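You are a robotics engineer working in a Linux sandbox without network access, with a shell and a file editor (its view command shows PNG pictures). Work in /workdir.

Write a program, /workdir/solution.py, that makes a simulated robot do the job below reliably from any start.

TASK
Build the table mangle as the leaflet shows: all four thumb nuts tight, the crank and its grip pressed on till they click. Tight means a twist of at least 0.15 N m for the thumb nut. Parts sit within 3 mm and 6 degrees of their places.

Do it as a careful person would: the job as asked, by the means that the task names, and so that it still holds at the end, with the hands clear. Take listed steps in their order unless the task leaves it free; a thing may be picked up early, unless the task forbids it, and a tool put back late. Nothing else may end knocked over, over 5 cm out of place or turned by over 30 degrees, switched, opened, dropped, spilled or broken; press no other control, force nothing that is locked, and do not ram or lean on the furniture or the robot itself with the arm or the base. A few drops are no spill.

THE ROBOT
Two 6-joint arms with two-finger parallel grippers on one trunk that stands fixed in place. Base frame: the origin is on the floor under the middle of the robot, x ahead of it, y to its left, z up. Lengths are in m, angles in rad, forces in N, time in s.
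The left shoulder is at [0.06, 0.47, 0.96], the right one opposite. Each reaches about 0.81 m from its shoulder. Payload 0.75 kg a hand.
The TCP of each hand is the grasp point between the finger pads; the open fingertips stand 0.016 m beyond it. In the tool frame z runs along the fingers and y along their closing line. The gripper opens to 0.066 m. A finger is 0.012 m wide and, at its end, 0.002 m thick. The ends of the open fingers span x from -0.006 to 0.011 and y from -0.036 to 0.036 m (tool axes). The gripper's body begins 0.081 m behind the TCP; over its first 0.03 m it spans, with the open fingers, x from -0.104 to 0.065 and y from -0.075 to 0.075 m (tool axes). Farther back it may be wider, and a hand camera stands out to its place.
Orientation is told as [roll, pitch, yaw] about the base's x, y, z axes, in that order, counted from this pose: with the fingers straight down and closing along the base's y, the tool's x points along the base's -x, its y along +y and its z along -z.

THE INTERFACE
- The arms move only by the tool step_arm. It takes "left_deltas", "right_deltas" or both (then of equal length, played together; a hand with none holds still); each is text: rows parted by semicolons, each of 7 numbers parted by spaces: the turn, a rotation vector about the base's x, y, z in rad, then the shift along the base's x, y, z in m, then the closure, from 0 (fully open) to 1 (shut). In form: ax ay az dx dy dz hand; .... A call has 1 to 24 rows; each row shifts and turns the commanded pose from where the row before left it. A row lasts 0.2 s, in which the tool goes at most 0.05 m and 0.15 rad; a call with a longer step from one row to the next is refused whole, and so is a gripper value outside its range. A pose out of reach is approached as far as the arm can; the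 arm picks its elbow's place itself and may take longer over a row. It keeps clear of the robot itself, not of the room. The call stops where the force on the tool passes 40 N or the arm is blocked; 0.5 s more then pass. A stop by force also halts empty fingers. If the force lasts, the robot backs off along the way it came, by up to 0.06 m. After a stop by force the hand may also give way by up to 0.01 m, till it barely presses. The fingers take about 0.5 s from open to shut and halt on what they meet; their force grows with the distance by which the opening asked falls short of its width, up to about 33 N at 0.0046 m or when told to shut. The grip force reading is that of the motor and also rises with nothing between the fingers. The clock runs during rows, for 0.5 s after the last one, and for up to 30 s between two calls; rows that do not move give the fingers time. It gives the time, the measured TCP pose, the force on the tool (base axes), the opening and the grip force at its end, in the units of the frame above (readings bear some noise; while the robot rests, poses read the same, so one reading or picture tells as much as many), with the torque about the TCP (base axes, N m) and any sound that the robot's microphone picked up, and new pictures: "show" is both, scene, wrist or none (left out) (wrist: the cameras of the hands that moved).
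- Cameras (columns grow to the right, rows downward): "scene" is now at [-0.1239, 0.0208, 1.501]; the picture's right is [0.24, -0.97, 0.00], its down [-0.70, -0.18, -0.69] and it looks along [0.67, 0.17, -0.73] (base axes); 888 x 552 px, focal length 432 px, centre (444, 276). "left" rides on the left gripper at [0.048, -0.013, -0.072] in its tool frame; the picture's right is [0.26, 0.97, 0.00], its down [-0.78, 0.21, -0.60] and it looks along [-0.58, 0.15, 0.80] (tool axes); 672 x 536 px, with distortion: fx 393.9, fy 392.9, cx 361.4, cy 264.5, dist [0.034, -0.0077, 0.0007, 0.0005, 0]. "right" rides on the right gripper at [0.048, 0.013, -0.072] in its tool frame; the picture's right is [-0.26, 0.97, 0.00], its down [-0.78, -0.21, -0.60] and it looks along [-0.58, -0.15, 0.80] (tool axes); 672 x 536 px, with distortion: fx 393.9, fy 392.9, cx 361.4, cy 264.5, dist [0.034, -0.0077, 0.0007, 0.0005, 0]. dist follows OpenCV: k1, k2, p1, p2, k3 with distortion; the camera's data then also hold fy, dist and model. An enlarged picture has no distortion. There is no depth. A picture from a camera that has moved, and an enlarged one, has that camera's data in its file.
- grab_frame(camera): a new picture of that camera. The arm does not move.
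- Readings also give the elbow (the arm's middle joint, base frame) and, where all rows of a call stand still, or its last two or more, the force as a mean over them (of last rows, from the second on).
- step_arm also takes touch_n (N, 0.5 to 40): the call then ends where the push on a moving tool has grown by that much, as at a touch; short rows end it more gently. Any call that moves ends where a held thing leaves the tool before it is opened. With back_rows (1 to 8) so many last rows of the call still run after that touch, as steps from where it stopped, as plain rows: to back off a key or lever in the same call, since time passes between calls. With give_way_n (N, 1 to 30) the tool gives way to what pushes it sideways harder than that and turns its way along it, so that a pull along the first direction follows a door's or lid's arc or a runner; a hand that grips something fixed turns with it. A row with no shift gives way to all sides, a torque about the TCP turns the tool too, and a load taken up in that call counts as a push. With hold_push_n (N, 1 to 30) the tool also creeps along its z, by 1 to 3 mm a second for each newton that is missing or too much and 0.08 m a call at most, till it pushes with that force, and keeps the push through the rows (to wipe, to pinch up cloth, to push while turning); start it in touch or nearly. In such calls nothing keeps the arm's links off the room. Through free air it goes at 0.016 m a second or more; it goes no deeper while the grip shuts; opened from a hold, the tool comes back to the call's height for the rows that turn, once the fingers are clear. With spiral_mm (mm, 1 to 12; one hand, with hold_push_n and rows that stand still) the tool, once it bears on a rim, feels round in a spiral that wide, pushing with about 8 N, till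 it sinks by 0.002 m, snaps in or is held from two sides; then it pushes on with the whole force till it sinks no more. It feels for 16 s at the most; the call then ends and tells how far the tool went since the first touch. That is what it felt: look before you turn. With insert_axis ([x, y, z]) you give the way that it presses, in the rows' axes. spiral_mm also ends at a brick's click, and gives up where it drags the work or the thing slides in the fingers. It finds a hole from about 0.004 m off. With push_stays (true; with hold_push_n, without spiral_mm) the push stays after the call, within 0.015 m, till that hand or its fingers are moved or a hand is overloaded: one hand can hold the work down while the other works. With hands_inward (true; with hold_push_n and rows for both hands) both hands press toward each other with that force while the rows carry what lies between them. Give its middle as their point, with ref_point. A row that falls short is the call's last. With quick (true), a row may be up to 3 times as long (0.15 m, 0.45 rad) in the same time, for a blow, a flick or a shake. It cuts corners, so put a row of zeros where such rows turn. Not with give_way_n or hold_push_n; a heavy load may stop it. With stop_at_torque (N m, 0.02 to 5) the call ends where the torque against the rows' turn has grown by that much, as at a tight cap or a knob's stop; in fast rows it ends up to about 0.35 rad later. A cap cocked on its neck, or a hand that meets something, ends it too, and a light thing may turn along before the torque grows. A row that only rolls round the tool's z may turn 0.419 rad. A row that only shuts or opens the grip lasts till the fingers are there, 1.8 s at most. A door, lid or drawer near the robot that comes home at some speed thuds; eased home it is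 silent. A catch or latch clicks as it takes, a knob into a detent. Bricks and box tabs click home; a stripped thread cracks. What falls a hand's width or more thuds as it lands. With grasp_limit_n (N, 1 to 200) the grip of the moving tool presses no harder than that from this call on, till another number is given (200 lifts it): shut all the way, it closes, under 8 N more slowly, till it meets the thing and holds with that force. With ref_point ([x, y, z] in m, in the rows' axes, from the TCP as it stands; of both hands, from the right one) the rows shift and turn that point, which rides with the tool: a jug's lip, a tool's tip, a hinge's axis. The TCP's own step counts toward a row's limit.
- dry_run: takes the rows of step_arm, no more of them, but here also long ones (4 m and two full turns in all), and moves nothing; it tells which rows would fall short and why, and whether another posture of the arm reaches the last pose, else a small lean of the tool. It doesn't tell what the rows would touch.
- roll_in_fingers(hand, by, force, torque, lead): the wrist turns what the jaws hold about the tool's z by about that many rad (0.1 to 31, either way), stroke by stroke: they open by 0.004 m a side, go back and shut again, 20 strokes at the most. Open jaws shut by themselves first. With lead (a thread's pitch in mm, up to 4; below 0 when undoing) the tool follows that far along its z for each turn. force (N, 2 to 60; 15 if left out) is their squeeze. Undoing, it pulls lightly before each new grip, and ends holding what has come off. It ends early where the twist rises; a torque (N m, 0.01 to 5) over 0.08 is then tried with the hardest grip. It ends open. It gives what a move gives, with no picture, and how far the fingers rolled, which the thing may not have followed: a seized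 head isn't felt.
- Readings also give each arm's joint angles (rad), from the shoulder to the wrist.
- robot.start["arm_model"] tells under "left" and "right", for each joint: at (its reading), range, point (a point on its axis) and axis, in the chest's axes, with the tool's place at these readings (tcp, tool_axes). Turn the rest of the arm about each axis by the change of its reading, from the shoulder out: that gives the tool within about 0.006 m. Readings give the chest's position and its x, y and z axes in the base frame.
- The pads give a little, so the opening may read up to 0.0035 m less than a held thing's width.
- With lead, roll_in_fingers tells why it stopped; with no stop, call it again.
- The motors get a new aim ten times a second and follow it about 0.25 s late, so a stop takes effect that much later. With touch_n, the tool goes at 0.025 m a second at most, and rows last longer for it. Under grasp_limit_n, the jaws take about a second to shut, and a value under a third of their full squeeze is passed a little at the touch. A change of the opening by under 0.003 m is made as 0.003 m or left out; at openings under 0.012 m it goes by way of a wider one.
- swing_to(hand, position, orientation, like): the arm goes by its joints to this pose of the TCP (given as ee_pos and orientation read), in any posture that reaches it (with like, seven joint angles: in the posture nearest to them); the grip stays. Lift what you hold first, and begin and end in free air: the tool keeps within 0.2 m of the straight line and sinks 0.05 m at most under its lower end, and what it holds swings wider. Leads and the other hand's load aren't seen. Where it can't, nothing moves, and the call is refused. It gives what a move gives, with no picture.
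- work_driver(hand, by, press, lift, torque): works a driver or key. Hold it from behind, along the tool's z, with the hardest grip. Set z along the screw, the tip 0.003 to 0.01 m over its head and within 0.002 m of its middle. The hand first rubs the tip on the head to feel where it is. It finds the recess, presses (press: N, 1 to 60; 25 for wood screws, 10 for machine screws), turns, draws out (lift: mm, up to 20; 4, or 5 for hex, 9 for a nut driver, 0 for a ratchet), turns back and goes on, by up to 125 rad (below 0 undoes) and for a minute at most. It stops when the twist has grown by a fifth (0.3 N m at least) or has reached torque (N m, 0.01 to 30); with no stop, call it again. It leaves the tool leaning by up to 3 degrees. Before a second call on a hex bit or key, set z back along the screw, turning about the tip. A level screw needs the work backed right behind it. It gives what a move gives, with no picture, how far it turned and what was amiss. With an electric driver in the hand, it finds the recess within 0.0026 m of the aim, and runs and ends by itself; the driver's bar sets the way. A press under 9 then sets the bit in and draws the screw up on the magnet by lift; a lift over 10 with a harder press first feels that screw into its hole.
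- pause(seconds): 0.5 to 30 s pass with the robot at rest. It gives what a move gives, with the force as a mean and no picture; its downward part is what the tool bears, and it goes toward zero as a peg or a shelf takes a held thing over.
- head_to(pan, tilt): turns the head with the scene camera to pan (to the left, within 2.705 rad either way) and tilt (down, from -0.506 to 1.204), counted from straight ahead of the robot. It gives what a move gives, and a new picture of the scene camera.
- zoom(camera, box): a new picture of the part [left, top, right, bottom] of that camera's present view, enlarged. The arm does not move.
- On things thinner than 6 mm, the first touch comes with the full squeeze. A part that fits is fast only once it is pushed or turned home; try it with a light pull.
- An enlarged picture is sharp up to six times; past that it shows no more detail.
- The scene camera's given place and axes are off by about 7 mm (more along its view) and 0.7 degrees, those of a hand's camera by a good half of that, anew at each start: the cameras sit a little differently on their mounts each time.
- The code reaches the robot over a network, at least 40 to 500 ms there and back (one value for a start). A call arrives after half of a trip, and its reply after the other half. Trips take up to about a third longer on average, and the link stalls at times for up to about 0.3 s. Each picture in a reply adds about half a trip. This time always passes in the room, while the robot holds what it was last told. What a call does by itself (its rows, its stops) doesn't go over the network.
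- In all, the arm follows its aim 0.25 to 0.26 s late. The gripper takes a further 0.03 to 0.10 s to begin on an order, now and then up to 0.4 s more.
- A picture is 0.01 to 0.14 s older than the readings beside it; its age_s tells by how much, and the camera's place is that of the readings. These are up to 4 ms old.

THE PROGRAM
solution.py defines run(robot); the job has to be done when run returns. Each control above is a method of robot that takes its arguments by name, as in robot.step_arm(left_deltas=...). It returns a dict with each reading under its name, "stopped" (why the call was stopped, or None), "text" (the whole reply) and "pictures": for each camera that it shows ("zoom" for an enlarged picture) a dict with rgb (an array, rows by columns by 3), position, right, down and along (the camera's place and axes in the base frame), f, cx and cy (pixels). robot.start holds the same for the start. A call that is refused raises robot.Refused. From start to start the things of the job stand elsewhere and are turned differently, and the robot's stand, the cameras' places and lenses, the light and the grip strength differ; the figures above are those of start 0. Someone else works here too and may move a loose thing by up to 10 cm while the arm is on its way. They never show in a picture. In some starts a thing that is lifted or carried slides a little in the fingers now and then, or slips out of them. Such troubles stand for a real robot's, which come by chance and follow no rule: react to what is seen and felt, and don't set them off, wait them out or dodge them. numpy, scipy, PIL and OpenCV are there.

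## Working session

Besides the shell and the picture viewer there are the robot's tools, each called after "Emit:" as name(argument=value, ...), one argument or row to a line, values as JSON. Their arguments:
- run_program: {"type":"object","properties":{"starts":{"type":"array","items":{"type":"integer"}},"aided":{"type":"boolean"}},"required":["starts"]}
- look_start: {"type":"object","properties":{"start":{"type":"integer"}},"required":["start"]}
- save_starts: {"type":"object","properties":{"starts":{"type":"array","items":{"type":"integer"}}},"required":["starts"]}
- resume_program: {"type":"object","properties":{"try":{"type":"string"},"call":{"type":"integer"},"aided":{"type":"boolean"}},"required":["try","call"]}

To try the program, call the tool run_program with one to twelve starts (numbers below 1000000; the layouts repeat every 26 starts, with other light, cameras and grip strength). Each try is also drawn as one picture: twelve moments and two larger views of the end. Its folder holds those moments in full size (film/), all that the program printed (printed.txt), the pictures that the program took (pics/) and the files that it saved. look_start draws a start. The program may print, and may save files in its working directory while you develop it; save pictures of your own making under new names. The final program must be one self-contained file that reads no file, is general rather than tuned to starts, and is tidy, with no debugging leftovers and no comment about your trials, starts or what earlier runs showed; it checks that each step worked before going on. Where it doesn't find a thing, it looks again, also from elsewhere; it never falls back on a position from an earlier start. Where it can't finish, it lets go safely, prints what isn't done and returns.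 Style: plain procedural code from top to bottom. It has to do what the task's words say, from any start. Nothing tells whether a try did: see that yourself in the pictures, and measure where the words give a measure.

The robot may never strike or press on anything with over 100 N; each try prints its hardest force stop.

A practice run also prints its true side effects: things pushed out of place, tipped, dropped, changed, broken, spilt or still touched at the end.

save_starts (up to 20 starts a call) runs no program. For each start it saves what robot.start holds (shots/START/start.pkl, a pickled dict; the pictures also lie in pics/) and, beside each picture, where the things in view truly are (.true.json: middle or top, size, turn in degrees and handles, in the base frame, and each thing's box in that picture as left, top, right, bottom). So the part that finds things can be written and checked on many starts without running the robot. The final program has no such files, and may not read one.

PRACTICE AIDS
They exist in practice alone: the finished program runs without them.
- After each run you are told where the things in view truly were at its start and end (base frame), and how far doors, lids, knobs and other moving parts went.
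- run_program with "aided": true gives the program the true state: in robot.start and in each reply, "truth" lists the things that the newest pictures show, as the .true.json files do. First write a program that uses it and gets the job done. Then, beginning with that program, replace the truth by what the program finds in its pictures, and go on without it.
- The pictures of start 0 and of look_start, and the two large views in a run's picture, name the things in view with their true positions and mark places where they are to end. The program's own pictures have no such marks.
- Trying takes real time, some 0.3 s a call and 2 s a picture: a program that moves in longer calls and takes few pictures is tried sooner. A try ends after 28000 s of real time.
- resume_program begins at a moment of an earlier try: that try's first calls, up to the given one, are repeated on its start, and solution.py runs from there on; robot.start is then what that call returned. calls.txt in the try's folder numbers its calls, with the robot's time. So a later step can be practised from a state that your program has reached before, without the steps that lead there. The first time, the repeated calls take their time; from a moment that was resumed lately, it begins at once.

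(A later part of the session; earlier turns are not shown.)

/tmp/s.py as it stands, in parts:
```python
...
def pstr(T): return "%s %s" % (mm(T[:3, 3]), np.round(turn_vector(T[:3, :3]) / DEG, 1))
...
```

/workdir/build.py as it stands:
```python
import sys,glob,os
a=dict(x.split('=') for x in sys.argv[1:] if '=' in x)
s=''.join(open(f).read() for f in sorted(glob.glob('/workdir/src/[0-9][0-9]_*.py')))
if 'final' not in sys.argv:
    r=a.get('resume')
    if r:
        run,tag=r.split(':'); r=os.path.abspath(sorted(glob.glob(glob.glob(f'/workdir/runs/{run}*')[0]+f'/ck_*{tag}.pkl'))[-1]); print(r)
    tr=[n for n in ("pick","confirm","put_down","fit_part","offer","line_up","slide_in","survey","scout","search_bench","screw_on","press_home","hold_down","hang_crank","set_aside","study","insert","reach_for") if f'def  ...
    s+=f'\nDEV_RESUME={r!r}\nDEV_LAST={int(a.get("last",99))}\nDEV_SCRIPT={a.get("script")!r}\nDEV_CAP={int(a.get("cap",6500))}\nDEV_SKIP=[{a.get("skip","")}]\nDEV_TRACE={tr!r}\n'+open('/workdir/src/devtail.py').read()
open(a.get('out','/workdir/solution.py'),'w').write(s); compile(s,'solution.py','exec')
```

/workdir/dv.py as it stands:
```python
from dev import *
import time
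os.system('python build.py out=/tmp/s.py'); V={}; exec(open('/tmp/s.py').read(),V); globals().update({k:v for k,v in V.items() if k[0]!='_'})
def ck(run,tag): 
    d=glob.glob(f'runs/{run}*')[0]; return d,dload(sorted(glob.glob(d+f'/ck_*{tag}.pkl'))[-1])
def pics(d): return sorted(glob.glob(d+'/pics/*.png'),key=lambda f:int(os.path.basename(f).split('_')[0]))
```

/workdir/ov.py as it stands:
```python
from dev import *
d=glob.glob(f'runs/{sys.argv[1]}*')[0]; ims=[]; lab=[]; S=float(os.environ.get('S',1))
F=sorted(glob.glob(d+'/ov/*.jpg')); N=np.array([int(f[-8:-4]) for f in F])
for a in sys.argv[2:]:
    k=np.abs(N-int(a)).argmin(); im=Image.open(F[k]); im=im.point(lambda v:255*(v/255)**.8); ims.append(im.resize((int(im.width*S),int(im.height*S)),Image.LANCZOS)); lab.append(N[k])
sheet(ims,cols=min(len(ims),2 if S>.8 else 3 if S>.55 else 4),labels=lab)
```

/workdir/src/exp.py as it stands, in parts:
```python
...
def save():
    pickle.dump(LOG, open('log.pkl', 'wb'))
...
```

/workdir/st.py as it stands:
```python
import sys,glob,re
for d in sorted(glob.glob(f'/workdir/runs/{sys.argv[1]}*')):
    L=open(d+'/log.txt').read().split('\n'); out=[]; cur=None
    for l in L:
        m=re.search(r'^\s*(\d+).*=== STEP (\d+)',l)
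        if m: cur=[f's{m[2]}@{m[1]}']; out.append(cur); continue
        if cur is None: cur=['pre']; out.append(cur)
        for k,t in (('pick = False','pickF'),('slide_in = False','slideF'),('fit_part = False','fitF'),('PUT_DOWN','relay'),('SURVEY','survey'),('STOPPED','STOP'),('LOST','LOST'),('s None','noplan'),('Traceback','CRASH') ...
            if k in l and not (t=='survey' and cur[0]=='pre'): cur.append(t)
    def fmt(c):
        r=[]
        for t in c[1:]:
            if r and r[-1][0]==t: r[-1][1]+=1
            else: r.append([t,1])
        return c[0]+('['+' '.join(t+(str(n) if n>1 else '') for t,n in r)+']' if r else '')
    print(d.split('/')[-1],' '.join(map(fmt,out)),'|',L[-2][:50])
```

```bash
cd /workdir && python st.py 031 ; for s in 156 170 174 181; do echo == $s; grep -n "STOPPED\|thud\|LOST" runs/031_start$s/log.txt | cut -c1-220 | head -12; done
```

```text
031_start156 pre s0@24[relay unseated fitF] s1@218 s2@278 s3@322[pickF2 relay] s4@406[study] s5@458 s6@534 s7@628 s8@667 s9@708 s10@752[relay] s11@841 s12@894[screwF2] s13@1337 s14@1478 s15@1621[relay] s16@1769[study relay STOP hold STOP] s17@1933[hang slideF2 fitF relay slideF2 fitF relay slideF2 fitF aside relay study slideF2 fitF relay slideF2 fitF relay slideF2 fitF] | 2894 5113  END real 7447 cpu 348
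031_start170 pre s0@23 s1@94[STOP slideF STOP slideF fitF slideF2 fitF slideF2 fitF aside slideF STOP slideF fitF noplan aside noplan] |  520  829  END real 1160 cpu 117
031_start174 pre s0@24 s1@93 s2@135 s3@170 s4@201 s5@231 s6@285 s7@334 s8@375 s9@410 s10@477[relay] s11@568 s12@615 s13@752 s14@848[pickF] s15@956 s16@1045 s17@1120[hang slideF STOP3 slideF fitF relay slideF2 fitF] s18@1451[hang] | 1484 2569  END real 4025 cpu 260
031_start181 pre s0@24 s1@110 s2@151 s3@187 s4@218[study] s5@256 s6@317 s7@369 s8@406 s9@435 s10@486 s11@542 s12@606 s13@700 s14@786 s15@874[relay] s16@986[study search survey study2 pickF search survey study relay] s17@1167[hang STOP2 slideF STOP slideF fitF relay] s18@1370[hang] | 1378 2572  END real 3791 cpu 287
== 156
2076:1889 3873     STOPPED step_arm stopped in row 4 (right hand): the arm was blocked (hand on something outside); the commanded pose is now the measured one
2102:1920 3918     STOPPED step_arm stopped in row 4 (right hand): the arm was blocked (hand on something outside); the commanded pose is now the measured one
== 170
158: 131  236        STOPPED step_arm stopped in row 3 (left hand): the force on the tool passed its limit at 40 N (the readings are from after the stop); the commanded pose is now the measured one
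212: 220  369        STOPPED step_arm stopped in row 4 (left hand): the force on the tool passed its limit at 40 N (the readings are from after the stop); the commanded pose is now the measured one
475: 502  801        STOPPED step_arm stopped in row 7 (left hand): the force on the tool passed its limit at 40 N (the readings are from after the stop); the commanded pose is now the measured one
== 174
1470:1220 2225       STOPPED step_arm stopped in row 5 (right hand): the force on the tool passed its limit at 40 N (the readings are from after the stop); the commanded pose is now the measured one
1475:1226 2234       STOPPED step_arm stopped in row 5 (right hand): the force on the tool passed its limit at 40 N (the readings are from after the stop); the commanded pose is now the measured one
1492:1260 2274       STOPPED step_arm stopped in row 5 (right hand): the force on the tool passed its limit at 40 N (the readings are from after the stop); the commanded pose is now the measured one
== 181
1542:1195 2322       STOPPED step_arm stopped in row 7 (right hand): the force on the tool passed its limit at 40 N (the readings are from after the stop); the commanded pose is now the measured one
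1555:1224 2357       STOPPED step_arm stopped in row 7 (right hand): the force on the tool passed its limit at 40 N (the readings are from after the stop); the commanded pose is now the measured one
1563:1233 2365     STOPPED step_arm stopped in row 3 (right hand): the force on the tool passed its limit at 40 N (the readings are from after the stop); the commanded pose is now the measured one
```

View /workdir/runs/031_start174/film.png

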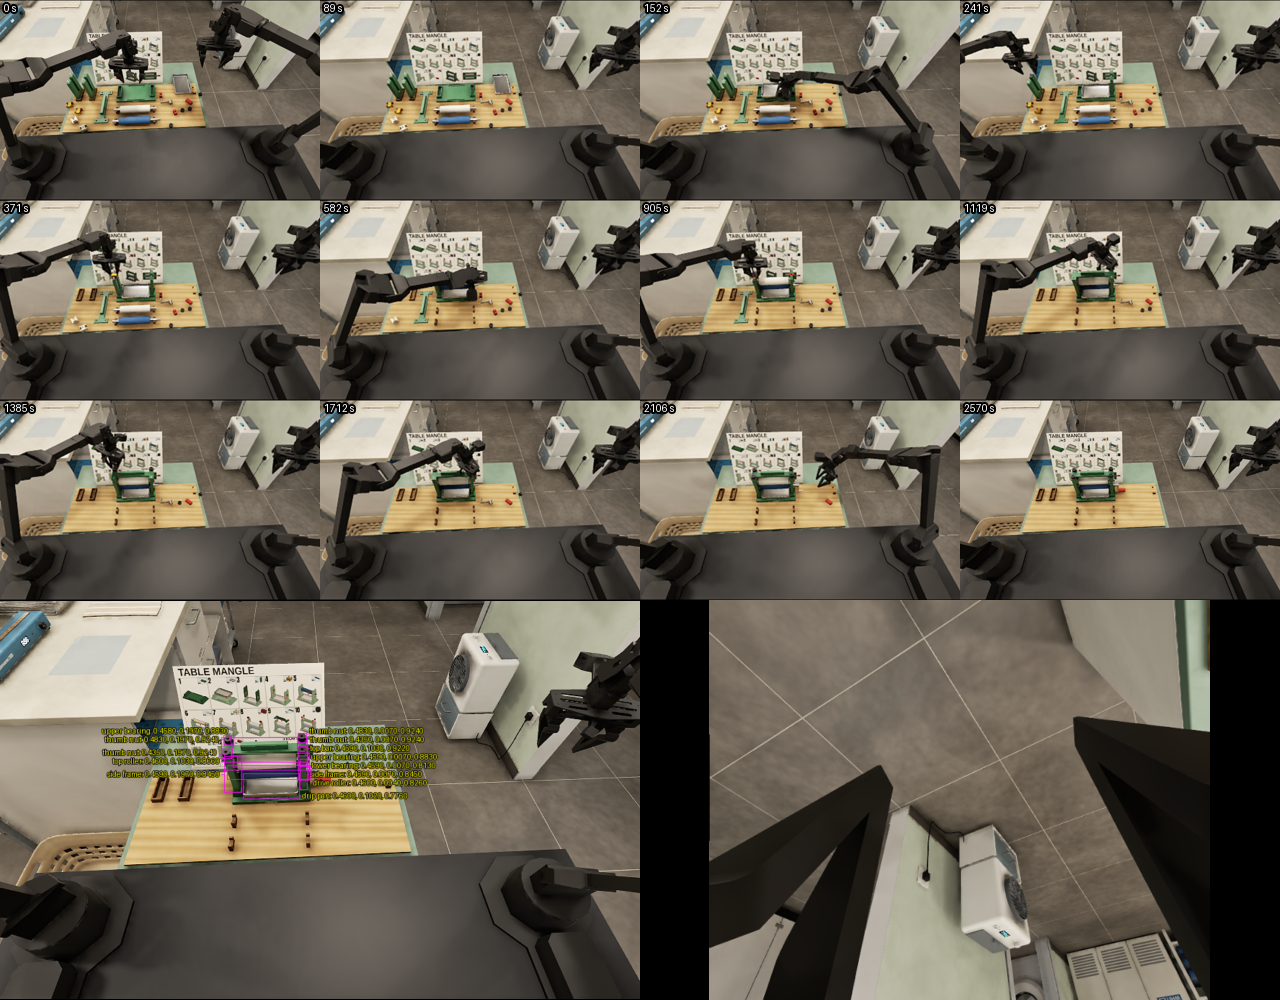

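```bash
cd /workdir && sed -n 1,40p runs/031_start170/log.txt | grep -v " move " | cut -c1-200; awk '/=== STEP 1 /,/END/' runs/031_start170/log.txt | cut -c1-230 | head -90
```

```text
   4   12  SURVEY
   7   12   found top roller [-121.5    0.    24. ] [0. 0. 0.] r0.88 
   7   12   found drive roller [-191.6    0.1   24. ] [ 0.  0. -0.] r0.83 
   7   12   found frame [  5.1 330.2  -0. ] [-0.  -0.1 -0. ] r0.81 
   7   12   found frame [  6.1 255.9   0. ] [ 0.2 -0.4 -0.1] r0.80 
   7   12   found top bar [-80. 180.  -0.] [ 0.  -0.2 90. ] r0.74 
   7   12   found drip pan [  10.2 -224.7   -0. ] [  0.2  -0.2 179.5] r0.64 
   7   12   found buffer [ -75.9 -195.1   -0. ] [ -0.   -0.  -95.9] r0.78 
   7   12   found buffer [-184.1 -273.1   -0. ] [   0.    -0.  -127.1] r0.78 
   7   12   found thumb nut [-183.2 -209.1   -0. ] [-0.  -0.  -0.2] r0.78 
   7   12   found thumb nut [ -95.  -306.2   -0. ] [0. 0. 0.] r0.75 
   7   12   found grip [-152.1 -304.8   11. ] [ -0.   -0.  124.1] r0.75 
   7   12   found thumb nut [-110.  -362.4   -0. ] [-0.  -0.   0.2] r0.75 
   7   12   found lower bearing [-89.9 265.2  -0. ] [   0.1   -0.1 -121.4] r0.67 
   7   12   found upper bearing [-207.2  355.2   -0. ] [  0.1  -0.  -89.2] r0.65 
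   7   12   found thumb nut [-172.7 -374.6    0.8] [ 63.1  73.  -63.1] r0.63 
   7   12   found upper bearing [-188.2  248.2   -0. ] [  0.1   0.  -99. ] r0.61 
   7   12   found lower bearing [ 74.9 265.2   4.5] [ 5.2 47.5 23.7] r0.41 lean
   7   12   find 36.6s missing ['crank']
   7   12   found crank [   2.5 -348.5   -0.1] [-63.3  78.1 -78. ] r0.56 
   7   12   find 11.1s missing []
   7   12  SCOUT
   9   50   mount 0.86 [1.1 0.8 7.4] [ 0.   0.  -0.2]
  10   50   look r 0.4s [21.6  6.3 -3.2] [-1.8 -0.8  1.6] 
  10   50  scout = dict
  10   50  SCOUT
  12   55   look r 0.2s [ 0.1  2.3 -2.1] [-0.3 -2.   0.2] 
  12   55  scout = dict
  12   55  SCOUT
  14   61   look r 0.4s [-1.7 -0.4  1.6] [-0.3  1.  -0. ] 
  14   61  scout = dict
  14   61  find 0.0s missing []
  14   61  SCOUT
  94  173  === STEP 1 ('frame', -1) real 238 cpu 62
  94  173  plan frame [  4.9 330.    0.1] [0.  0.  0.2] 0.1s left cost 0.1 n1 w16 z@pick [  2.   0. -10.] z@stop [  2.  -0. -10.] goal
  94  173  plan frame [  5.1 255.1   0.2] [-0.  -0.1  0.1] 0.0s left cost 0.1 n1 w16 z@pick [  2.  -0. -10.] z@stop [  2.  -0. -10.] goal
  94  173  PICK
  94  173   REACH_FOR
  95  176    fingers 66.0 -> 65.9 0.0
  96  181    move l 18 by [ 293.4 -144.2 -148.3] miss [-0.2 -0.5  0.5] F [2.7, 0.1, 0.6] 
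  96  181    CONFIRM
  97  181     look l 0.4s [-1.2 -0.4 -4.4] [-0.5 -0.2  0.3]  | frame 0.64/415 [-0.  -0.1  0. ] [-0.   0.  -0.1]
  97  181    confirm = True
  98  183    fingers 30.0 -> 30.0 0.0
  99  185    move l 5 by [  6.7   0.6 -24.6] miss [-0.1 -0.4 -0.7] F [-1.2, -1.0, -2.0] 
 100  185    look l 0.2s [-0.5  0.5 -0.2] [0.1 0.1 0.1]  | frame 0.63/488 [-0.  -0.   0.1] [-0.  0. -0.]
 101  188    move l 3 by [  3.3  -0.1 -15. ] miss [0.6 0.6 0. ] F [-0.3, 1.1, -1.5] 
 102  188    look l 0.2s [0.3 0.4 0.2] [ 0.1 -0.   0.2]  | frame 0.61/514 [ 0.  -0.   0.1] [ 0.  0. -0.]
 104  191    settle [-0.9 -0.9 -0.3 -0.1 -0.  -0. ] -> 0.3 in 2
 104  191   reach_for = True
 105  192   fingers 0.0 -> 15.5 32.6
 106  195   move l 8 by [ 0. -0. 45.] miss [-4.2  1.4 -5.7] F [-1.9, 0.3, -6.7] 
 107  195   look l 0.3s [-0.  -0.7 -0.4] [-0.2 -0.  -0.3] | held 0.63/503 [-2.1 -0.  -0.6] [-0.1 -2.8 -0. ]
 107  195  pick = True
 107  195  plan frame [  4.  330.3  40.3] [ 0.  -1.6 -0.3] 0.0s left cost 0.5 n1 w16 z@pick [  2.  -0. -10.] z@stop [  1.  -0. -10.] goal
 107  195  FIT_PART
 107  195   INSERT
 109  205    move l 30 by [  -0.5 -425.4   21.5] miss [1.2 2.  3.1] F [-4.3, 4.1, -4.4] 
 110  205    look l 0.4s [-4.6  4.1  3.9] [ 1.5  1.6 -1.3] | held 0.60/504 [-0.1 -0.   0.1] [ 0.  0. -0.] | base 0.47/446 [-0. -0. -0.] [ 0.  0. -0.]
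 110  205    OFFER
 111  208     move l 4 by [  2.9  -6.3 -22. ] miss [-0.7  0.8 -5.2] F [-5.0, 5.2, -8.3] 
 112  208     look l 0.5s [0.2 0.7 0.8] [-0.2  0.2 -0.1] | held 0.64/503 [-0.2  0.   0.1] [-0.  -0.1  0. ] | base 0.44/437 [-0.1 -0.   0. ] [ 0. -0. -0.]
 112  208     LINE_UP
 112  208     line_up = True
 114  211     look l 0.3s [0.  0.5 0.3] [-0.   0.2 -0.1] | held 0.63/504 [0.1 0.1 0. ] [-0.2  0.1 -0. ] | base 0.42/403 [-0.1 -0.1 -0. ] [ 0. -0. -0.]
 114  211     LINE_UP
 119  219      settle [-1.9  0.5 -1.2  0.2  0.3  0.1] -> 2.6 in 5
 120  219      look l 0.3s [-0.  -0.   0.5] [ 0.   0.1 -0.1] | held 0.61/507 [-0.2  0.2 -0.1] [-0.2 -0.3 -0.1] | base 0.46/418 [-0. -0. -0.] [ 0. -0.  0.]
 125  227      settle [-1.8  1.3 -1.3  0.1  0.2 -0.2] -> 2.2 in 5
 126  227      look l 0.4s [-0.3  0.2  0.7] [ 0.  0. -0.] | held 0.62/505 [-0.2 -0.2 -0.1] [ 0.3 -0.2  0. ] | base 0.45/419 [-0. -0.  0.] [ 0. -0.  0.]
 131  236        STOPPED step_arm stopped in row 3 (left hand): the force on the tool passed its limit at 40 N (the readings are from after the stop); the commanded pose is now the measured one
 132  237      settle [-1.9  1.  -1.3  0.6  0.2 -0.1] -> 3.0 in 6
 133  237      look l 0.4s [ 0.3  0.1 -0.2] [-0.   0.1 -0.1] | held 0.62/506 [ 0.  -0.  -0.4] [ 0.   0.2 -0.1] | base 0.47/418 [-0. -0.  0.] [ 0. -0. -0.]
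 138  245      settle [-1.9  1.4 -1.4  0.4  0.2  0. ] -> 2.4 in 5
 139  245      look l 0.3s [0.1 0.1 0.3] [-0.1  0.1  0.1] | held 0.62/506 [ 0.   0.  -0.1] [-0.1 -0.   0. ] | base 0.45/424 [-0. -0.  0.] [ 0. -0.  0.]
 144  253      settle [-1.3  1.3 -1.4  0.2  0.1  0. ] -> 2.9 in 5
 145  253      look l 0.4s [0.1 0.4 0.4] [ 0.1  0.1 -0.1] | held 0.63/507 [ 0.1 -0.2 -0.1] [ 0.4  0.3 -0. ] | base 0.46/411 [-0. -0.  0.] [ 0. -0.  0.]
 150  262      settle [-1.7  1.2 -1.4  0.6 -0.   0.1] -> 3.3 in 5
 151  262      look l 0.3s [-0.2 -0.2  0.6] [ 0.   0.1 -0.1] | held 0.62/507 [ 0.3  0.2 -0.3] [-0.4  0.2  0. ] | base 0.46/412 [-0. -0. -0.] [0. 0. 0.]
 151  262     line_up = True
 151  262    offer = True
 151  262    SLIDE_IN
 152  265      move l 7 by [ -1.6   1.4 -15. ] miss [ 1.4 -0.4 14.9] F [-16.0, 14.8, 22.0] C
 154  266      look l 0.3s [ 0.   0.4 -0. ] [-0.   0.2  0. ] | held 0.61/504 [0.7 0.1 0. ] [-0.3  1.3  0.1] | base 0.44/371 [ 0. -0.  0.] [ 0. -0.  0.]
 155  272       move l 21 by [-1.7  0.1 -2.6] miss [1.5 0.7 1.6] F [-1.0, -0.1, 17.6] C
 155  272      rub [ 2.2  0.6 27.3]
 156  275      move l 5 by [ -1.5  -0.6 -10.1] miss [ 1.5 -0.6  5.7] F [4.3, -5.7, 26.5] C
 158  276      look l 0.6s [0.1 0.3 0. ] [0.1 0.  0. ] | held 0.63/478 [-0.2 -0.2 -4.8] [ 0.3  0.9 -0. ] | base 0.42/348 [ 0. -0. -0.] [ 0.  0. -0.]
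 159  278      move l 2 by [0. 0. 3.] miss [-0.1  1.3 -3. ] F [7.9, -7.8, 19.5] C
 160  278      look l 0.3s [ 0.2  0.1 -0. ] [ 0.  -0.1  0.1] | held 0.63/473 [-0.2 -0.2 -0.1] [ 0.3 -0.2 -0. ] | base 0.40/362 [ 0. -0.  0.] [ 0. -0. -0.]
 160  278      LINE_UP
 165  286       settle [-1.7  0.3  0.7  1.5 -0.3 -0.8] -> 2.5 in 5
 166  286       look l 0.3s [-0.4  0.3 -0.8] [ 0.2  0.1 -0.1] | held 0.65/472 [-0.1 -0.2 -0.1] [ 0.4 -0.1 -0. ] | base 0.39/418 [-0.1 -0.   0. ] [ 0. -0.  0.]
 171  295       settle [ 1.3 -1.9  0.9  0.5 -0.1  0.2] -> 2.8 in 5
 172  295       look l 0.4s [0.4 0.3 0.6] [0.2 0.2 0.1] | held 0.62/474 [ 0.5  0.3 -0.2] [-0.7  0.4  0. ] | base 0.42/441 [ 0.  0. -0.] [0. 0. 0.]
 177  304       settle [ 3.4 -3.2  0.4 -1.8 -1.1 -0.7] -> 1.1 in 5
 178  304       look l 0.3s [-0.1  0.2  0.2] [0.1 0.2 0.1] | held 0.63/479 [-0.2  0.1 -0. ] [-0.  -0.2 -0. ] | base 0.43/354 [0. 0. 0.] [ 0.  0. -0.]
 178  304      line_up = True
 179  307      move l 7 by [ -0.8   1.1 -15.2] miss [ 1.1 -1.3 10.5] F [6.1, -8.0, 5.4] C
 181  308      look l 0.4s [-0.2 -0.3 -0.4] [0.2 0.1 0. ] | held 0.61/486 [-0.2  0.1 -0.2] [-0.2 -0.5 -0.1] | base 0.40/321 [0. 0. 0.] [-0. -0. -0.]
 182  314       move l 21 by [-0.8  1.8 -1.9] miss [ 0.4 -0.3  2.2] F [-4.0, 2.8, -4.2] C
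 182  314      rub [ 0.9 -1.  26.7]
 183  317      move l 6 by [ -0.5   0.4 -12.6] miss [-1.  -2.8  8.3] F [9.2, -12.4, 7.9] C
 185  318      look l 0.6s [ 0.  -0.1  0.4] [0.2 0.  0.1] | held 0.61/513 [-2.2  0.  -1.7] [ 0.1 -4.4 -0.2] | base 0.41/363 [ 0.  0. -0.] [-0.  0.  0.]
 185  318     slide_to 13.0 False [ 7.8 -3.9 25.2]
 185  318    slide_in = False
 186  320    move l 2 by [-0.   0.   6.8] miss [ 0.  -0.2 -3.1] F [14.5, -12.6, -1.1] 
 187  320    look l 0.3s [-0.2  0.1 -0.7] [ 0.   0.1 -0.1] | held 0.62/515 [-0.1  0.   0. ] [-0. -0.  0.] | base 0.43/378 [0.1 0.1 0. ] [-0. -0.  0.]
 187  320    OFFER
 188  323     move l 2 by [2.2 3.  5.9] miss [-0.   1.2  4.7] F [-13.1, 12.2, -9.5] 
 189  323     look l 0.4s [-0.5  0.1  1.3] [ 0.1 -0.2 -0.4] | held 0.62/516 [-0. -0.  0.] [ 0. -0.  0.] | base 0.45/449 [-0.  0. -0.] [ 0.  0. -0.]
 189  323     LINE_UP
 189  323     line_up = True
 190  325     move l 3 by [  0.2  -0.8 -14.6] miss [ 0.9 -0.5  3.6] F [-7.1, 5.9, -4.3] 
 191  325     look l 0.4s [-0.7 -0.1 -0.5] [-0.1  0.   0.1] | held 0.61/518 [-0.1 -0.  -0.1] [ 0.  -0.2  0. ] | base 0.47/412 [-0. -0. -0.] [ 0.  0. -0.]
 191  325     LINE_UP
 196  334      settle [-1.6  1.5 -1.   0.6  1.   0.1] -> 2.0 in 5
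 197  334      look l 0.4s [-0.  -0.2  0.4] [ 0.2  0.1 -0.1] | held 0.60/526 [-1.7 -0.3 -1. ] [ 0.9 -3.1  0.1] | base 0.47/440 [-0.  0. -0.] [-0.  0.  0.]
 202  342      settle [-4.   2.4 -0.8  1.3  4.7  1. ] -> 1.8 in 5
 203  342      look l 0.9s [-0.7 -0.5  0.3] [ 0.1 -0.1 -0.2] | held 0.63/544 [-1.2 -0.5 -1.4] [ 0.8 -3.   0.2] | base 0.44/446 [ 0.  0. -0.] [-0.  0. -0.]
 208  351      settle [-3.6  2.9 -0.6  2.   5.4  0.6] -> 1.3 in 5
 209  351      look l 0.9s [ 0.9  0.1 -0.7] [-0.1  0.1 -0.2] | held 0.63/598 [-1.5 -0.7 -1.5] [ 1.9 -3.7 -0.2] | base 0.47/456 [ 0. -0. -0.] [-0.  0.  0.]
 214  360      settle [-7.7  2.9  0.1  3.2  6.4  0.2] -> 8.6 in 5
```

```bash
cd /workdir && S=.62 python ov.py 031_start170 114 133 154 185 203 && awk '/=== STEP 1 /,/END/' runs/031_start170/log.txt | cut -c1-200 | tail -42
```

```text
 473  758      settle [ 2.4  0.8 -1.1  0.5 -2.6 -0.2] -> 1.5 in 5
 474  758      look l 0.5s [-0.2 -0.1 -0.1] [-0. -0.  0.] | held 0.65/422 [ 0.6  0.  -0.9] [ 0.1 -1.8  0.1] | base 0.17/29 [ 0. -0.  0.] [0. 0. 0.]
 479  767      settle [ 3.   1.1 -1.   0.4 -2.8 -0.3] -> 1.6 in 5
 480  767      look l 0.5s [-0.8 -0.6 -0.3] [-0.  -0.1  0. ] | held 0.65/455 [ 0.8 -0.  -0.9] [-0.1 -1.9  0. ] | base 0.28/42 [ 0. -0.  0.] [0. 0. 0.]
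 485  775      settle [ 3.3  1.9 -0.8  0.2 -2.6 -0.1] -> 1.3 in 5
 486  775      look l 0.8s [-0.3 -0.1 -0.1] [0.1 0.  0.1] | held 0.64/470 [ 0.7  0.1 -1.2] [-0.4 -2.  -0.5] | base 0.26/32 [ 0. -0.  0.] [0. 0. 0.]
 491  784      settle [ 3.8  2.3 -0.8  1.1 -2.9 -0.2] -> 1.2 in 5
 492  784      look l 0.9s [0.4 0.2 0.9] [ 0.  -0.1 -0. ] | held 0.61/458 [ 1.   0.1 -1.1] [-0.8 -1.9 -0.9] | base 0.12/53 [ 0. -0.  0.] [0. 0. 0.]
 497  793      settle [ 3.4  1.4 -1.1  1.4 -3.3 -0.1] -> 1.2 in 5
 498  793      look l 0.7s [-0.5  4.2  1.7] [1.8 0.4 0.7] | held 0.59/436 [ 1.   0.1 -1.1] [-0.  -2.3 -0.2] | base 0.42/31 [0.  0.1 0. ] [-0.  0. -0.]
 498  793     line_up = True
 498  793    offer = True
 498  793    SLIDE_IN
 499  797      move l 6 by [ -0.1  -2.9 -14.9] miss [ 4.5  0.3 12.4] F [-3.1, 3.5, 27.4] C
 501  798      look l 0.5s [ 0.   0.8 -0. ] [ 0.1  0.  -0.1] | held 0.64/457 [ 3.8 -0.4 -3.3] [ 1.  -6.5  1.7] | base 0.74/4 [-0. -0.  0.] [0. 0. 0.]
 502  801        STOPPED step_arm stopped in row 7 (left hand): the force on the tool passed its limit at 40 N (the readings are from after the stop); the commanded pose is now the measured one
 503  802       move l 21 by [-4.6 -0.8 -1.6] miss [7.6 6.8 8.7] F [1.7, -1.0, 0.7] C
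 503  802      rub [ 7.   5.6 36.6]
 504  805      move l 8 by [ -7.6  -6.6 -17.1] miss [ 4.4  1.4 20.5] F [0.8, 1.5, 6.1] C
 506  806      look l 0.5s [ 0.  -0.3  0.1] [-0.3 -0.  -0.2] | held 0.63/437 [ 0.8 -0.  -0.7] [ 0.  -1.7 -0.1] | base 0.43/27 [0. 0. 0.] [-0.  0.  0.]
 507  808      move l 2 by [-0.  0.  3.] miss [-0.4 -0.6  4.6] F [1.4, 0.2, -4.6] C
 508  808      look l 0.3s [-0.  0. -0.] [-0.  0. -0.] | held 0.65/436 [ 0. -0. -0.] [0. 0. 0.] | base 0.25/5 [-0. -0.  0.] [0. 0. 0.]
 508  808      LINE_UP
 510  812       settle [-3.   1.2 -1.5  1.6 -0.1 -0.1] -> 0.7 in 2
 511  812       look l 0.6s [0.2 0.2 0.1] [-0.2 -0.  -0.3] | held 0.65/436 [0. 0. 0.] [ 0.  0. -0.] | base 0.40/30 [-0. -0. -0.] [0. 0. 0.]
 511  812      line_up = True
 512  815      move l 6 by [  0.1   0.3 -14.4] miss [ 3.9 -0.3 13.9] F [3.6, 0.6, 1.9] C
 514  816      look l 0.6s [-0.1 -0.2 -0.1] [-0.1 -0.  -0.1] | held 0.65/437 [-0. -0. -0.] [ 0. -0.  0.] | base 0.37/28 [0. 0. 0.] [-0. -0.  0.]
 515  823       move l 21 by [-4.   0.  -2.5] miss [ 0.5 -0.1  1.9] F [-0.7, 1.8, -3.9] C
 515  823      rub [ 1.7 -0.6 42.3]
 516  825      move l 5 by [ -0.5   0.2 -12.4] miss [ 3.6 -0.6 13. ] F [3.8, -0.6, 0.6] C
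 518  826      look l 0.3s [ 0. -0.  0.] [ 0.  0. -0.] | held 0.64/438 [-0. -0.  0.] [0.  0.  0.1] | base 0.05/5 [-0. -0.  0.] [0. 0. 0.]
 518  826     slide_to 13.0 False [ 7.1 -1.3 43. ]
 518  826    slide_in = False
 519  829    move l 3 by [ -0.   0. -11.] miss [3.3 1.4 8.2] F [3.2, 2.1, -2.0] 
 520  829    look l 0.4s [ 0.3 -0.   0.2] [ 0. -0. -0.] | held 0.65/438 [-0. -0. -0.] [-0. -0.  0.] | base 0.24/5 [-0. -0.  0.] [0. 0. 0.]
 520  829   insert = False
 520  829  fit_part = False
 520  829  plan frame [ 12.4 -95.5  56.6] [   3.9   -1.7 -179.3] 0.0s None
 520  829  SET_ASIDE
 520  829  plan frame [ 12.4 -95.5  56.6] [   3.9   -1.7 -179.3] 0.0s None
 520  829  END real 1160 cpu 117
```

View /workdir/runs/031_start170/film.png

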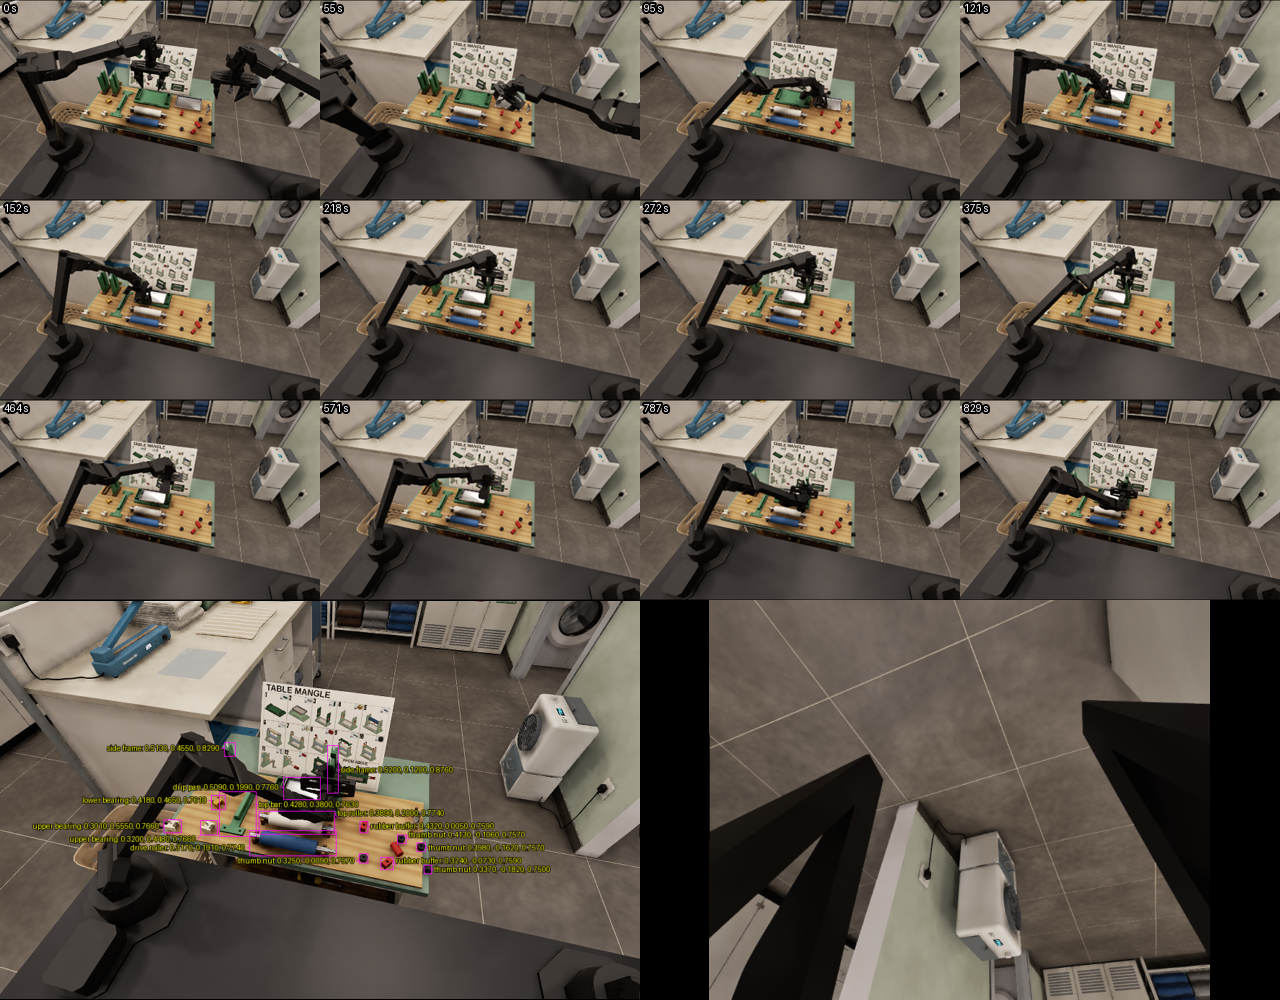

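View /workdir/pics/m.png

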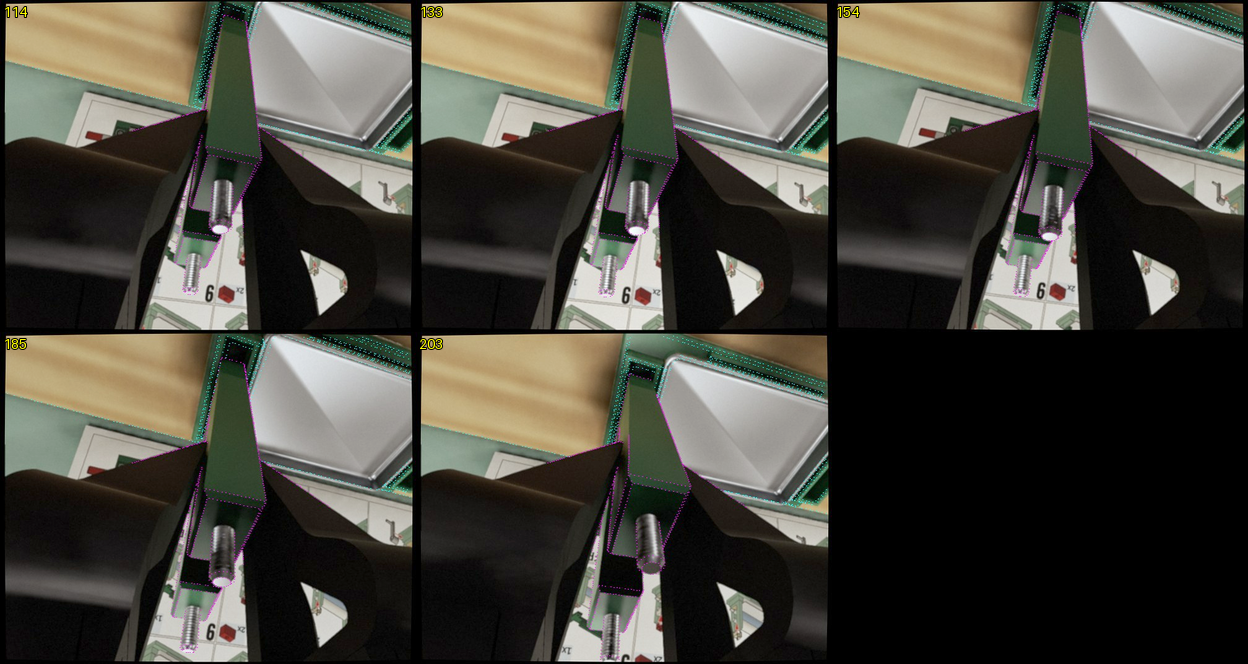

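```bash
cd /workdir && S=1.0 python ov.py 031_start170 110 114 && python - <<'E'
from PIL import Image
im=Image.open('/workdir/runs/031_start170/ov/0114.jpg'); print(im.size)
im.crop((270,0,672,290)).resize((1206,870),Image.LANCZOS).save('/workdir/pics/m2.png')
E
grep -n "mount" runs/031_start*/log.txt | cut -c1-150; cat src/25_parts.py | head -60
```

```text
(672, 536)
runs/031_start156/log.txt:26:   9   49   mount 0.88 [-0.9  2.3 -6.4] [-0.4 -0.  -0.1]
runs/031_start156/log.txt:41:  18   73   mount 0.83 [ 2.7 -2.7 -0.1] [0.  0.3 0.2]
runs/031_start170/log.txt:26:   9   50   mount 0.86 [1.1 0.8 7.4] [ 0.   0.  -0.2]
runs/031_start170/log.txt:41:  17   71   mount 0.87 [ 0.3 -1.  -1.1] [-0.2  0.1 -0.1]
runs/031_start174/log.txt:26:   9   48   mount 0.87 [-0.2 -2.2 -2.2] [-0.3 -0.1  0.1]
runs/031_start174/log.txt:41:  18   69   mount 0.89 [-1.6 -0.2 -1. ] [-0.   0.3  0.2]
runs/031_start181/log.txt:25:   9   50   mount 0.85 [3.8 0.4 2.3] [ 0.1  0.1 -0.1]
runs/031_start181/log.txt:41:  18   74   mount 0.89 [ 1.  -3.1  0.7] [ 0.3  0.3 -0.1]


# ---------------------------------------------------------------- what is known of each kind of part

def spins(axis, count):
    return [turn(axis * 2 * np.pi * k / count) for k in range(count)]


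def around(axis, centres, width, depth, cost=0.0):
    """Pinches across a cylinder, from all sides."""
    return [(centre, R @ X, width, depth, cost) for centre in centres for R in spins(axis, 24)[:12]]


# count; colour; the turns that leave it looking the same; the directions that point down when it
# lies stably; where its holder keeps it; and its pinches: middle (mm), closing line, width (mm), how
# far the fingertips pass that middle (mm), cost.
KINDS = {
    "drip pan": dict(
        count=1, colour="steel", same=spins(Z, 2), downs=[-Z], homes=[],
        pinches=[((s * 48.3, y, 11), X, 1.4, 2, abs(y) / 60) for s in BOTH for y in (-55, -28, 0, 28, 55)]
        + [((x, s * 77.3, 11), Y, 1.4, 2, 0.7 + abs(x) / 60) for s in BOTH for x in (-25, 0, 25)]),
    "frame": dict(
        count=2, colour="green", same=spins(Z, 2), downs=[-Z, Y], homes=[spot(5.2, y, 0) for y in (255, 330)],
        pinches=[((s * 21, 0, z), Y, 16, 2, cost) for s in BOTH for z, cost in ((110, 0), (95, 0.2))]
        + [((s * 22.3, 0, 85), X, 27.4, 3, 5) for s in BOTH]),
    "lower bearing": dict(
        count=2, colour="brass", same=spins(Z, 2), downs=[-Z, Z, Y, X], homes=[],
        pinches=[((0, 0, 8.5), Y, 27.2, 1, 0), ((0, 0, 9.5), X, 16.1, 1, 1), ((0, 0, 5), Y, 27.2, 1, 0.5)]
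        + [((s * 10, 0, 13), Y, 27.2, 1, 2) for s in BOTH] + [((0, s * 11, 12), X, 32, 1, 2.5) for s in BOTH]),
    "upper bearing": dict(
        count=2, colour="cream", same=spins(Z, 2), downs=[-Z, Y, X], homes=[],
        pinches=[((0, 0, 14), Y, 27.2, 1, 0), ((0, 0, 16), X, 16.1, 1, 1), ((0, 0, 18), Y, 27.2, 1, 0.7)]
        + [((s * 10, 0, 14), Y, 27.2, 1, 2) for s in BOTH] + [((0, s * 11, 14), X, 32, 1, 2.5) for s in BOTH]),
    "drive roller": dict(
        count=1, colour="blue", same=spins(Y, 24), axis=Y, downs=[-Z], homes=[spot(-191.2, 0, 24)],
        pinches=[pinch for y in (-28, -14, 0, 14, 28) for pinch in around(Y, [(0, y, 0)], 40, 5, abs(y) / 25)]),
    "top roller": dict(
        count=1, colour="cream", same=spins(Y, 24), axis=Y, downs=[-Z], homes=[spot(-121.2, 0, 24)],
        pinches=[pinch for y in (-28, -14, 0, 14, 28) for pinch in around(Y, [(0, y, 0)], 40, 5, abs(y) / 25)]),
    "buffer": dict(
        count=2, colour="red", same=spins(Z, 2) + [turn(np.pi * X), turn(np.pi * Y)], downs=[-Z, X, Y], homes=[],
        pinches=[((0, 0, 8.8), Y, 27.8, 1, 0), ((0, 0, 8.8), X, 15.8, 1, 0.3), ((0, 0, 8.8), Z, 17.6, 1, 0.3)]),
    "top bar": dict(
        count=1, colour="green", same=spins(Z, 2), downs=[-Z], homes=[],
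        pinches=[((0, y, 15), X, 16, 1, abs(y) / 25) for y in (-30, -15, 0, 15, 30)]),
    "thumb nut": dict(
        count=4, colour="black", same=spins(Z, 24), axis=Z, downs=[-Z, Z, X], homes=[],
        pinches=around(Z, [(0, 0, 9)], 21.6, 1.5)),
    "crank": dict(
        count=1, colour="steel", same=[np.eye(3)], downs=[unit([1, 0, -0.076]), unit([-1, 0, -0.076]), Y],
        homes=[spot(35.3, -347, 0, np.column_stack([-Y, -Z, X]))],
        pinches=around(Y, [(0, -11, 0)], 22, 2.5) + around(Y, [(0, -7, 0)], 22, 2.5, 0.4) + around(Y, [(0, -4.5, 0)], 22, 2.5, 1)
        + around(Y, [(0, -31, -51.7)], 7.8, 1.5, 2.5) + [((0, -18, -22), X, 13.2, 2, 2), ((0, -18, -24), Y, 7.3, 3, 2)]),
    "grip": dict(
        count=1, colour="red", same=spins(Y, 24), axis=Y, downs=[-Z, Y], homes=[],
        pinches=around(Y, [(0, -22, 0)], 22, 2.5) + around(Y, [(0, -29, 0)], 22, 2.5, 0.4)),
}


def thing_at(name, T, **more):
```

View /workdir/pics/m2.png

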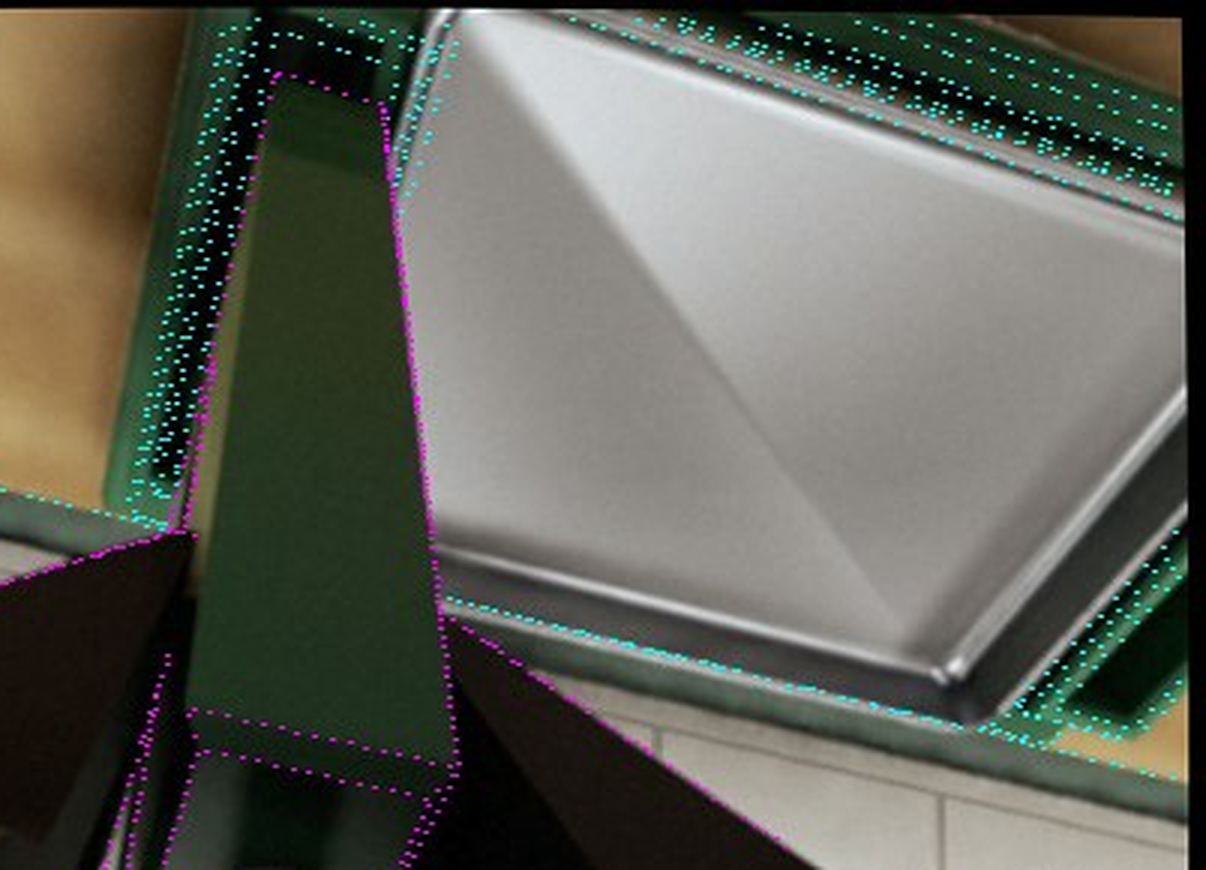

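```bash
cd /workdir && awk '/=== STEP 0 /,/=== STEP 1 /' runs/031_start170/log.txt | grep -v " move " | cut -c1-230; cat > w33.py <<'E'
from dv import *
d,c = ck("031_start170","s01"); cell=c["cell"]
for t in cell["things"]: print(t["name"], pstr(t["pose"]), t.get("mounted"))
print(cell["origin"])
E
python w33.py
```

```text
  23   84  === STEP 0 ('drip pan', 0) real 139 cpu 53
  23   84  plan drip pan [   8.4 -224.2   -0.3] [  -0.8    0.6 -179.6] 0.1s left cost 0.8 n1 w1 z@pick [-0. -5. -9.] z@stop [-0. -5. -9.] goal
  23   84  PICK
  23   84   REACH_FOR
  24   86    fingers 66.0 -> 65.9 0.2
  25   90    CONFIRM
  27   90     look l 0.5s [7.2 5.5 1.9] [1.5 0.8 0.4]  | drip pan 0.76/362 [ 1.5 -0.2  0.2] [0.1 0.3 0.1]
  27   90    confirm = True
  28   92    fingers 15.4 -> 15.5 0.0
  31   95    look l 0.3s [0.4 0.4 0.7] [-0.1  0.   0. ]  | drip pan 0.73/282 [ 0.1 -0.  -0. ] [ 0. -0.  0.]
  35  102    settle [-0.7  0.9 -1.3  0.   0.  -0. ] -> 0.7 in 4
  38  104    look l 0.3s [0.5 0.5 0.3] [0. 0. 0.]  | drip pan 0.73/241 [0. 0. 0.] [-0. -0.  0.]
  38  104   reach_for = True
  39  106   fingers 0.0 -> 2.3 33.3
  42  109   look l 0.3s [ 0.1  0.9 -1.3] [ 0.2 -0.1 -0.1] | held 0.82/215 [ 0.9 -0.3  0.5] [-0.6  0.9 -0.1]
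  42  109  pick = True
  42  109  plan drip pan [   8.6 -224.3   37.9] [  -2.     0.3 -179.9] 0.0s left cost 0.4 n1 w1 z@pick [-0. -5. -9.] z@stop [ 0. -5. -9.] goal
  42  109  FIT_PART
  42  109   INSERT
  45  114    look l 0.4s [ 2.4 -1.6  1.6] [-0.3 -0.4  0.5] | held 0.74/308 [-0.4 -0.1 -0.8] [-0.   0.5 -0.1] | base 0.57/1197 [-0. -0.  0.] [-0.  0. -0.]
  45  114    OFFER
  48  117     look l 0.4s [-0.3  0.6 -0.6] [ 0.  -0.   0.1] | held 0.71/300 [-0.5 -0.1 -0.7] [0. 0. 0.] | base 0.58/1203 [ 0. -0.  0.] [-0.  0.  0.]
  48  117     LINE_UP
  48  117     line_up = True
  51  120     look l 0.4s [0.  0.1 0.1] [ 0.  -0.   0.1] | held 0.74/292 [ 0.1 -0.1 -0.6] [ 0.1 -0.  -0. ] | base 0.58/1171 [-0. -0.  0.] [-0.  0.  0.]
  51  120     LINE_UP
  56  129      settle [ 1.4  0.5  0.4  0.  -0.2  0.1] -> 0.8 in 5
  58  129      look l 0.5s [ 0.1  0.5 -0.4] [ 0. -0.  0.] | held 0.75/288 [-0.4 -0.  -0.3] [-0. -0.  0.] | base 0.57/1232 [-0. -0.  0.] [-0.  0.  0.]
  60  133      settle [-0.6 -1.5  0.1 -0.3  0.2 -0.5] -> 0.6 in 2
  62  133      look l 0.5s [-0.1  0.1 -0. ] [0.  0.  0.1] | held 0.75/288 [ 0.1 -0.  -0.3] [-0.  -0.2 -0. ] | base 0.58/1234 [-0. -0. -0.] [0. 0. 0.]
  62  133     line_up = True
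  62  133    offer = True
  62  133    SLIDE_IN
  66  138      look l 0.4s [-0.  -0.1 -0. ] [ 0.  -0.   0.1] | held 0.77/286 [-0. -0. -0.] [-0.   0.2 -0. ] | base 0.58/1205 [-0.  0.  0.] [-0.  0.  0.]
  66  138     slide_to 13.0 True [-0.4  1.  13. ]
  70  142      look l 0.4s [ 0.2 -0.1  0.1] [ 0. -0. -0.] | held 0.77/279 [ 0.  -0.  -0.1] [-0.   0.2  0. ] | base 0.57/1227 [-0.  0.  0.] [-0.  0.  0.]
  70  142     slide_to 8.0 True [0.5 1.3 8.7]
  70  142     LINE_UP
  73  147      settle [-0.5 -1.3 -0.2  0.   0.  -0.2] -> 0.8 in 3
  75  147      look l 0.5s [-0.1 -0.1 -0.1] [ 0. -0.  0.] | held 0.75/279 [ 0.2 -0.   0. ] [-0.   0.1 -0. ] | base 0.59/1180 [-0. -0. -0.] [-0. -0.  0.]
  75  147     line_up = True
  79  151      look l 0.5s [-0.  -0.   0.2] [ 0.1 -0.   0. ] | held 0.74/275 [-0.1 -0.   0. ] [-0.   0.1  0. ] | base 0.58/1161 [-0.  0.  0.] [-0. -0.  0.]
  79  151     slide_to 3.0 True [-0.5  0.7  1.8]
  79  151     LINE_UP
  82  157      settle [ 0.5 -0.7  0.4  0.1 -0.2  0. ] -> 0.6 in 3
  84  157      look l 0.5s [ 0.  -0.1 -0.2] [ 0.1 -0.   0. ] | held 0.74/276 [ 0.1 -0.  -0. ] [-0.   0.1 -0. ] | base 0.59/1192 [-0.  0.  0.] [-0.  0.  0.]
  84  157     line_up = True
  84  157    slide_in = True
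  84  157   insert = True
  86  160   fingers 15.4 -> 15.3 0.1
  90  164   look l 0.6s [ 0.5 -0.6  1. ] [-0.5 -0.1  0.1]  | drip pan 0.68/393 [-1.  -1.1  0.6] [ 0.1  0.6 -0.1]
  94  173   inspect drip pan 0.68 [ 0.  -0.2 -0. ] at [-1.1 -1.1 26.6]
  94  173   seated True [-1.2 -1.  16.8] [ 0.1  0.6 -0.1] seat [-0.1 -0.  16.2] [-0.  0.  0.]
  94  173  fit_part = True
  94  173  === STEP 1 ('frame', -1) real 238 cpu 62
board [0. 0. 0.] [0. 0. 0.] None
holders [0. 0. 0.] [0. 0. 0.] None
base [-0.1 -0.   0. ] [-0.  0.  0.] None
top roller [-121.4    0.1   23.9] [ 0.  -0.1  0. ] None
drive roller [-191.8   -0.3   23.8] [-0.1  0.   0. ] None
frame [  4.9 330.    0.1] [0.  0.  0.2] None
frame [  5.1 255.1   0.2] [-0.  -0.1  0.1] None
top bar [-80.1 180.    0.2] [-0.  -0.1 90. ] None
drip pan [-1.2 -1.  16.8] [ 0.1  0.6 -0.1] True
buffer [ -76.2 -195.2    0.3] [ -0.3  -0.3 -95.8] None
buffer [-184.5 -273.1   -0. ] [  -0.    -0.1 -127.6] None
thumb nut [-183.5 -209.    -0. ] [-0. -0. -0.] None
thumb nut [ -95.2 -306.2    0.3] [-0.  -0.   0.6] None
grip [-152.1 -304.7   10.8] [ -0.   -0.  123.9] None
thumb nut [-110.4 -362.2    0. ] [-0.  -0.   0.3] None
lower bearing [-90.3 265.   -0. ] [   0.2   -0.1 -121.9] None
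upper bearing [-207.5  355.3   -0. ] [  0.1  -0.  -89.6] None
thumb nut [-172.6 -374.6    0.9] [ 63.3  72.9 -63.3] None
upper bearing [-188.5  248.     0. ] [ -0.1   0.2 -99.2] None
lower bearing [ 74.7 265.2   4.2] [ 3.5 46.2 24. ] None
crank [   2.1 -348.1   -0.1] [-63.3  78.3 -78.1] None
[0.5 0.2 0.7]
```

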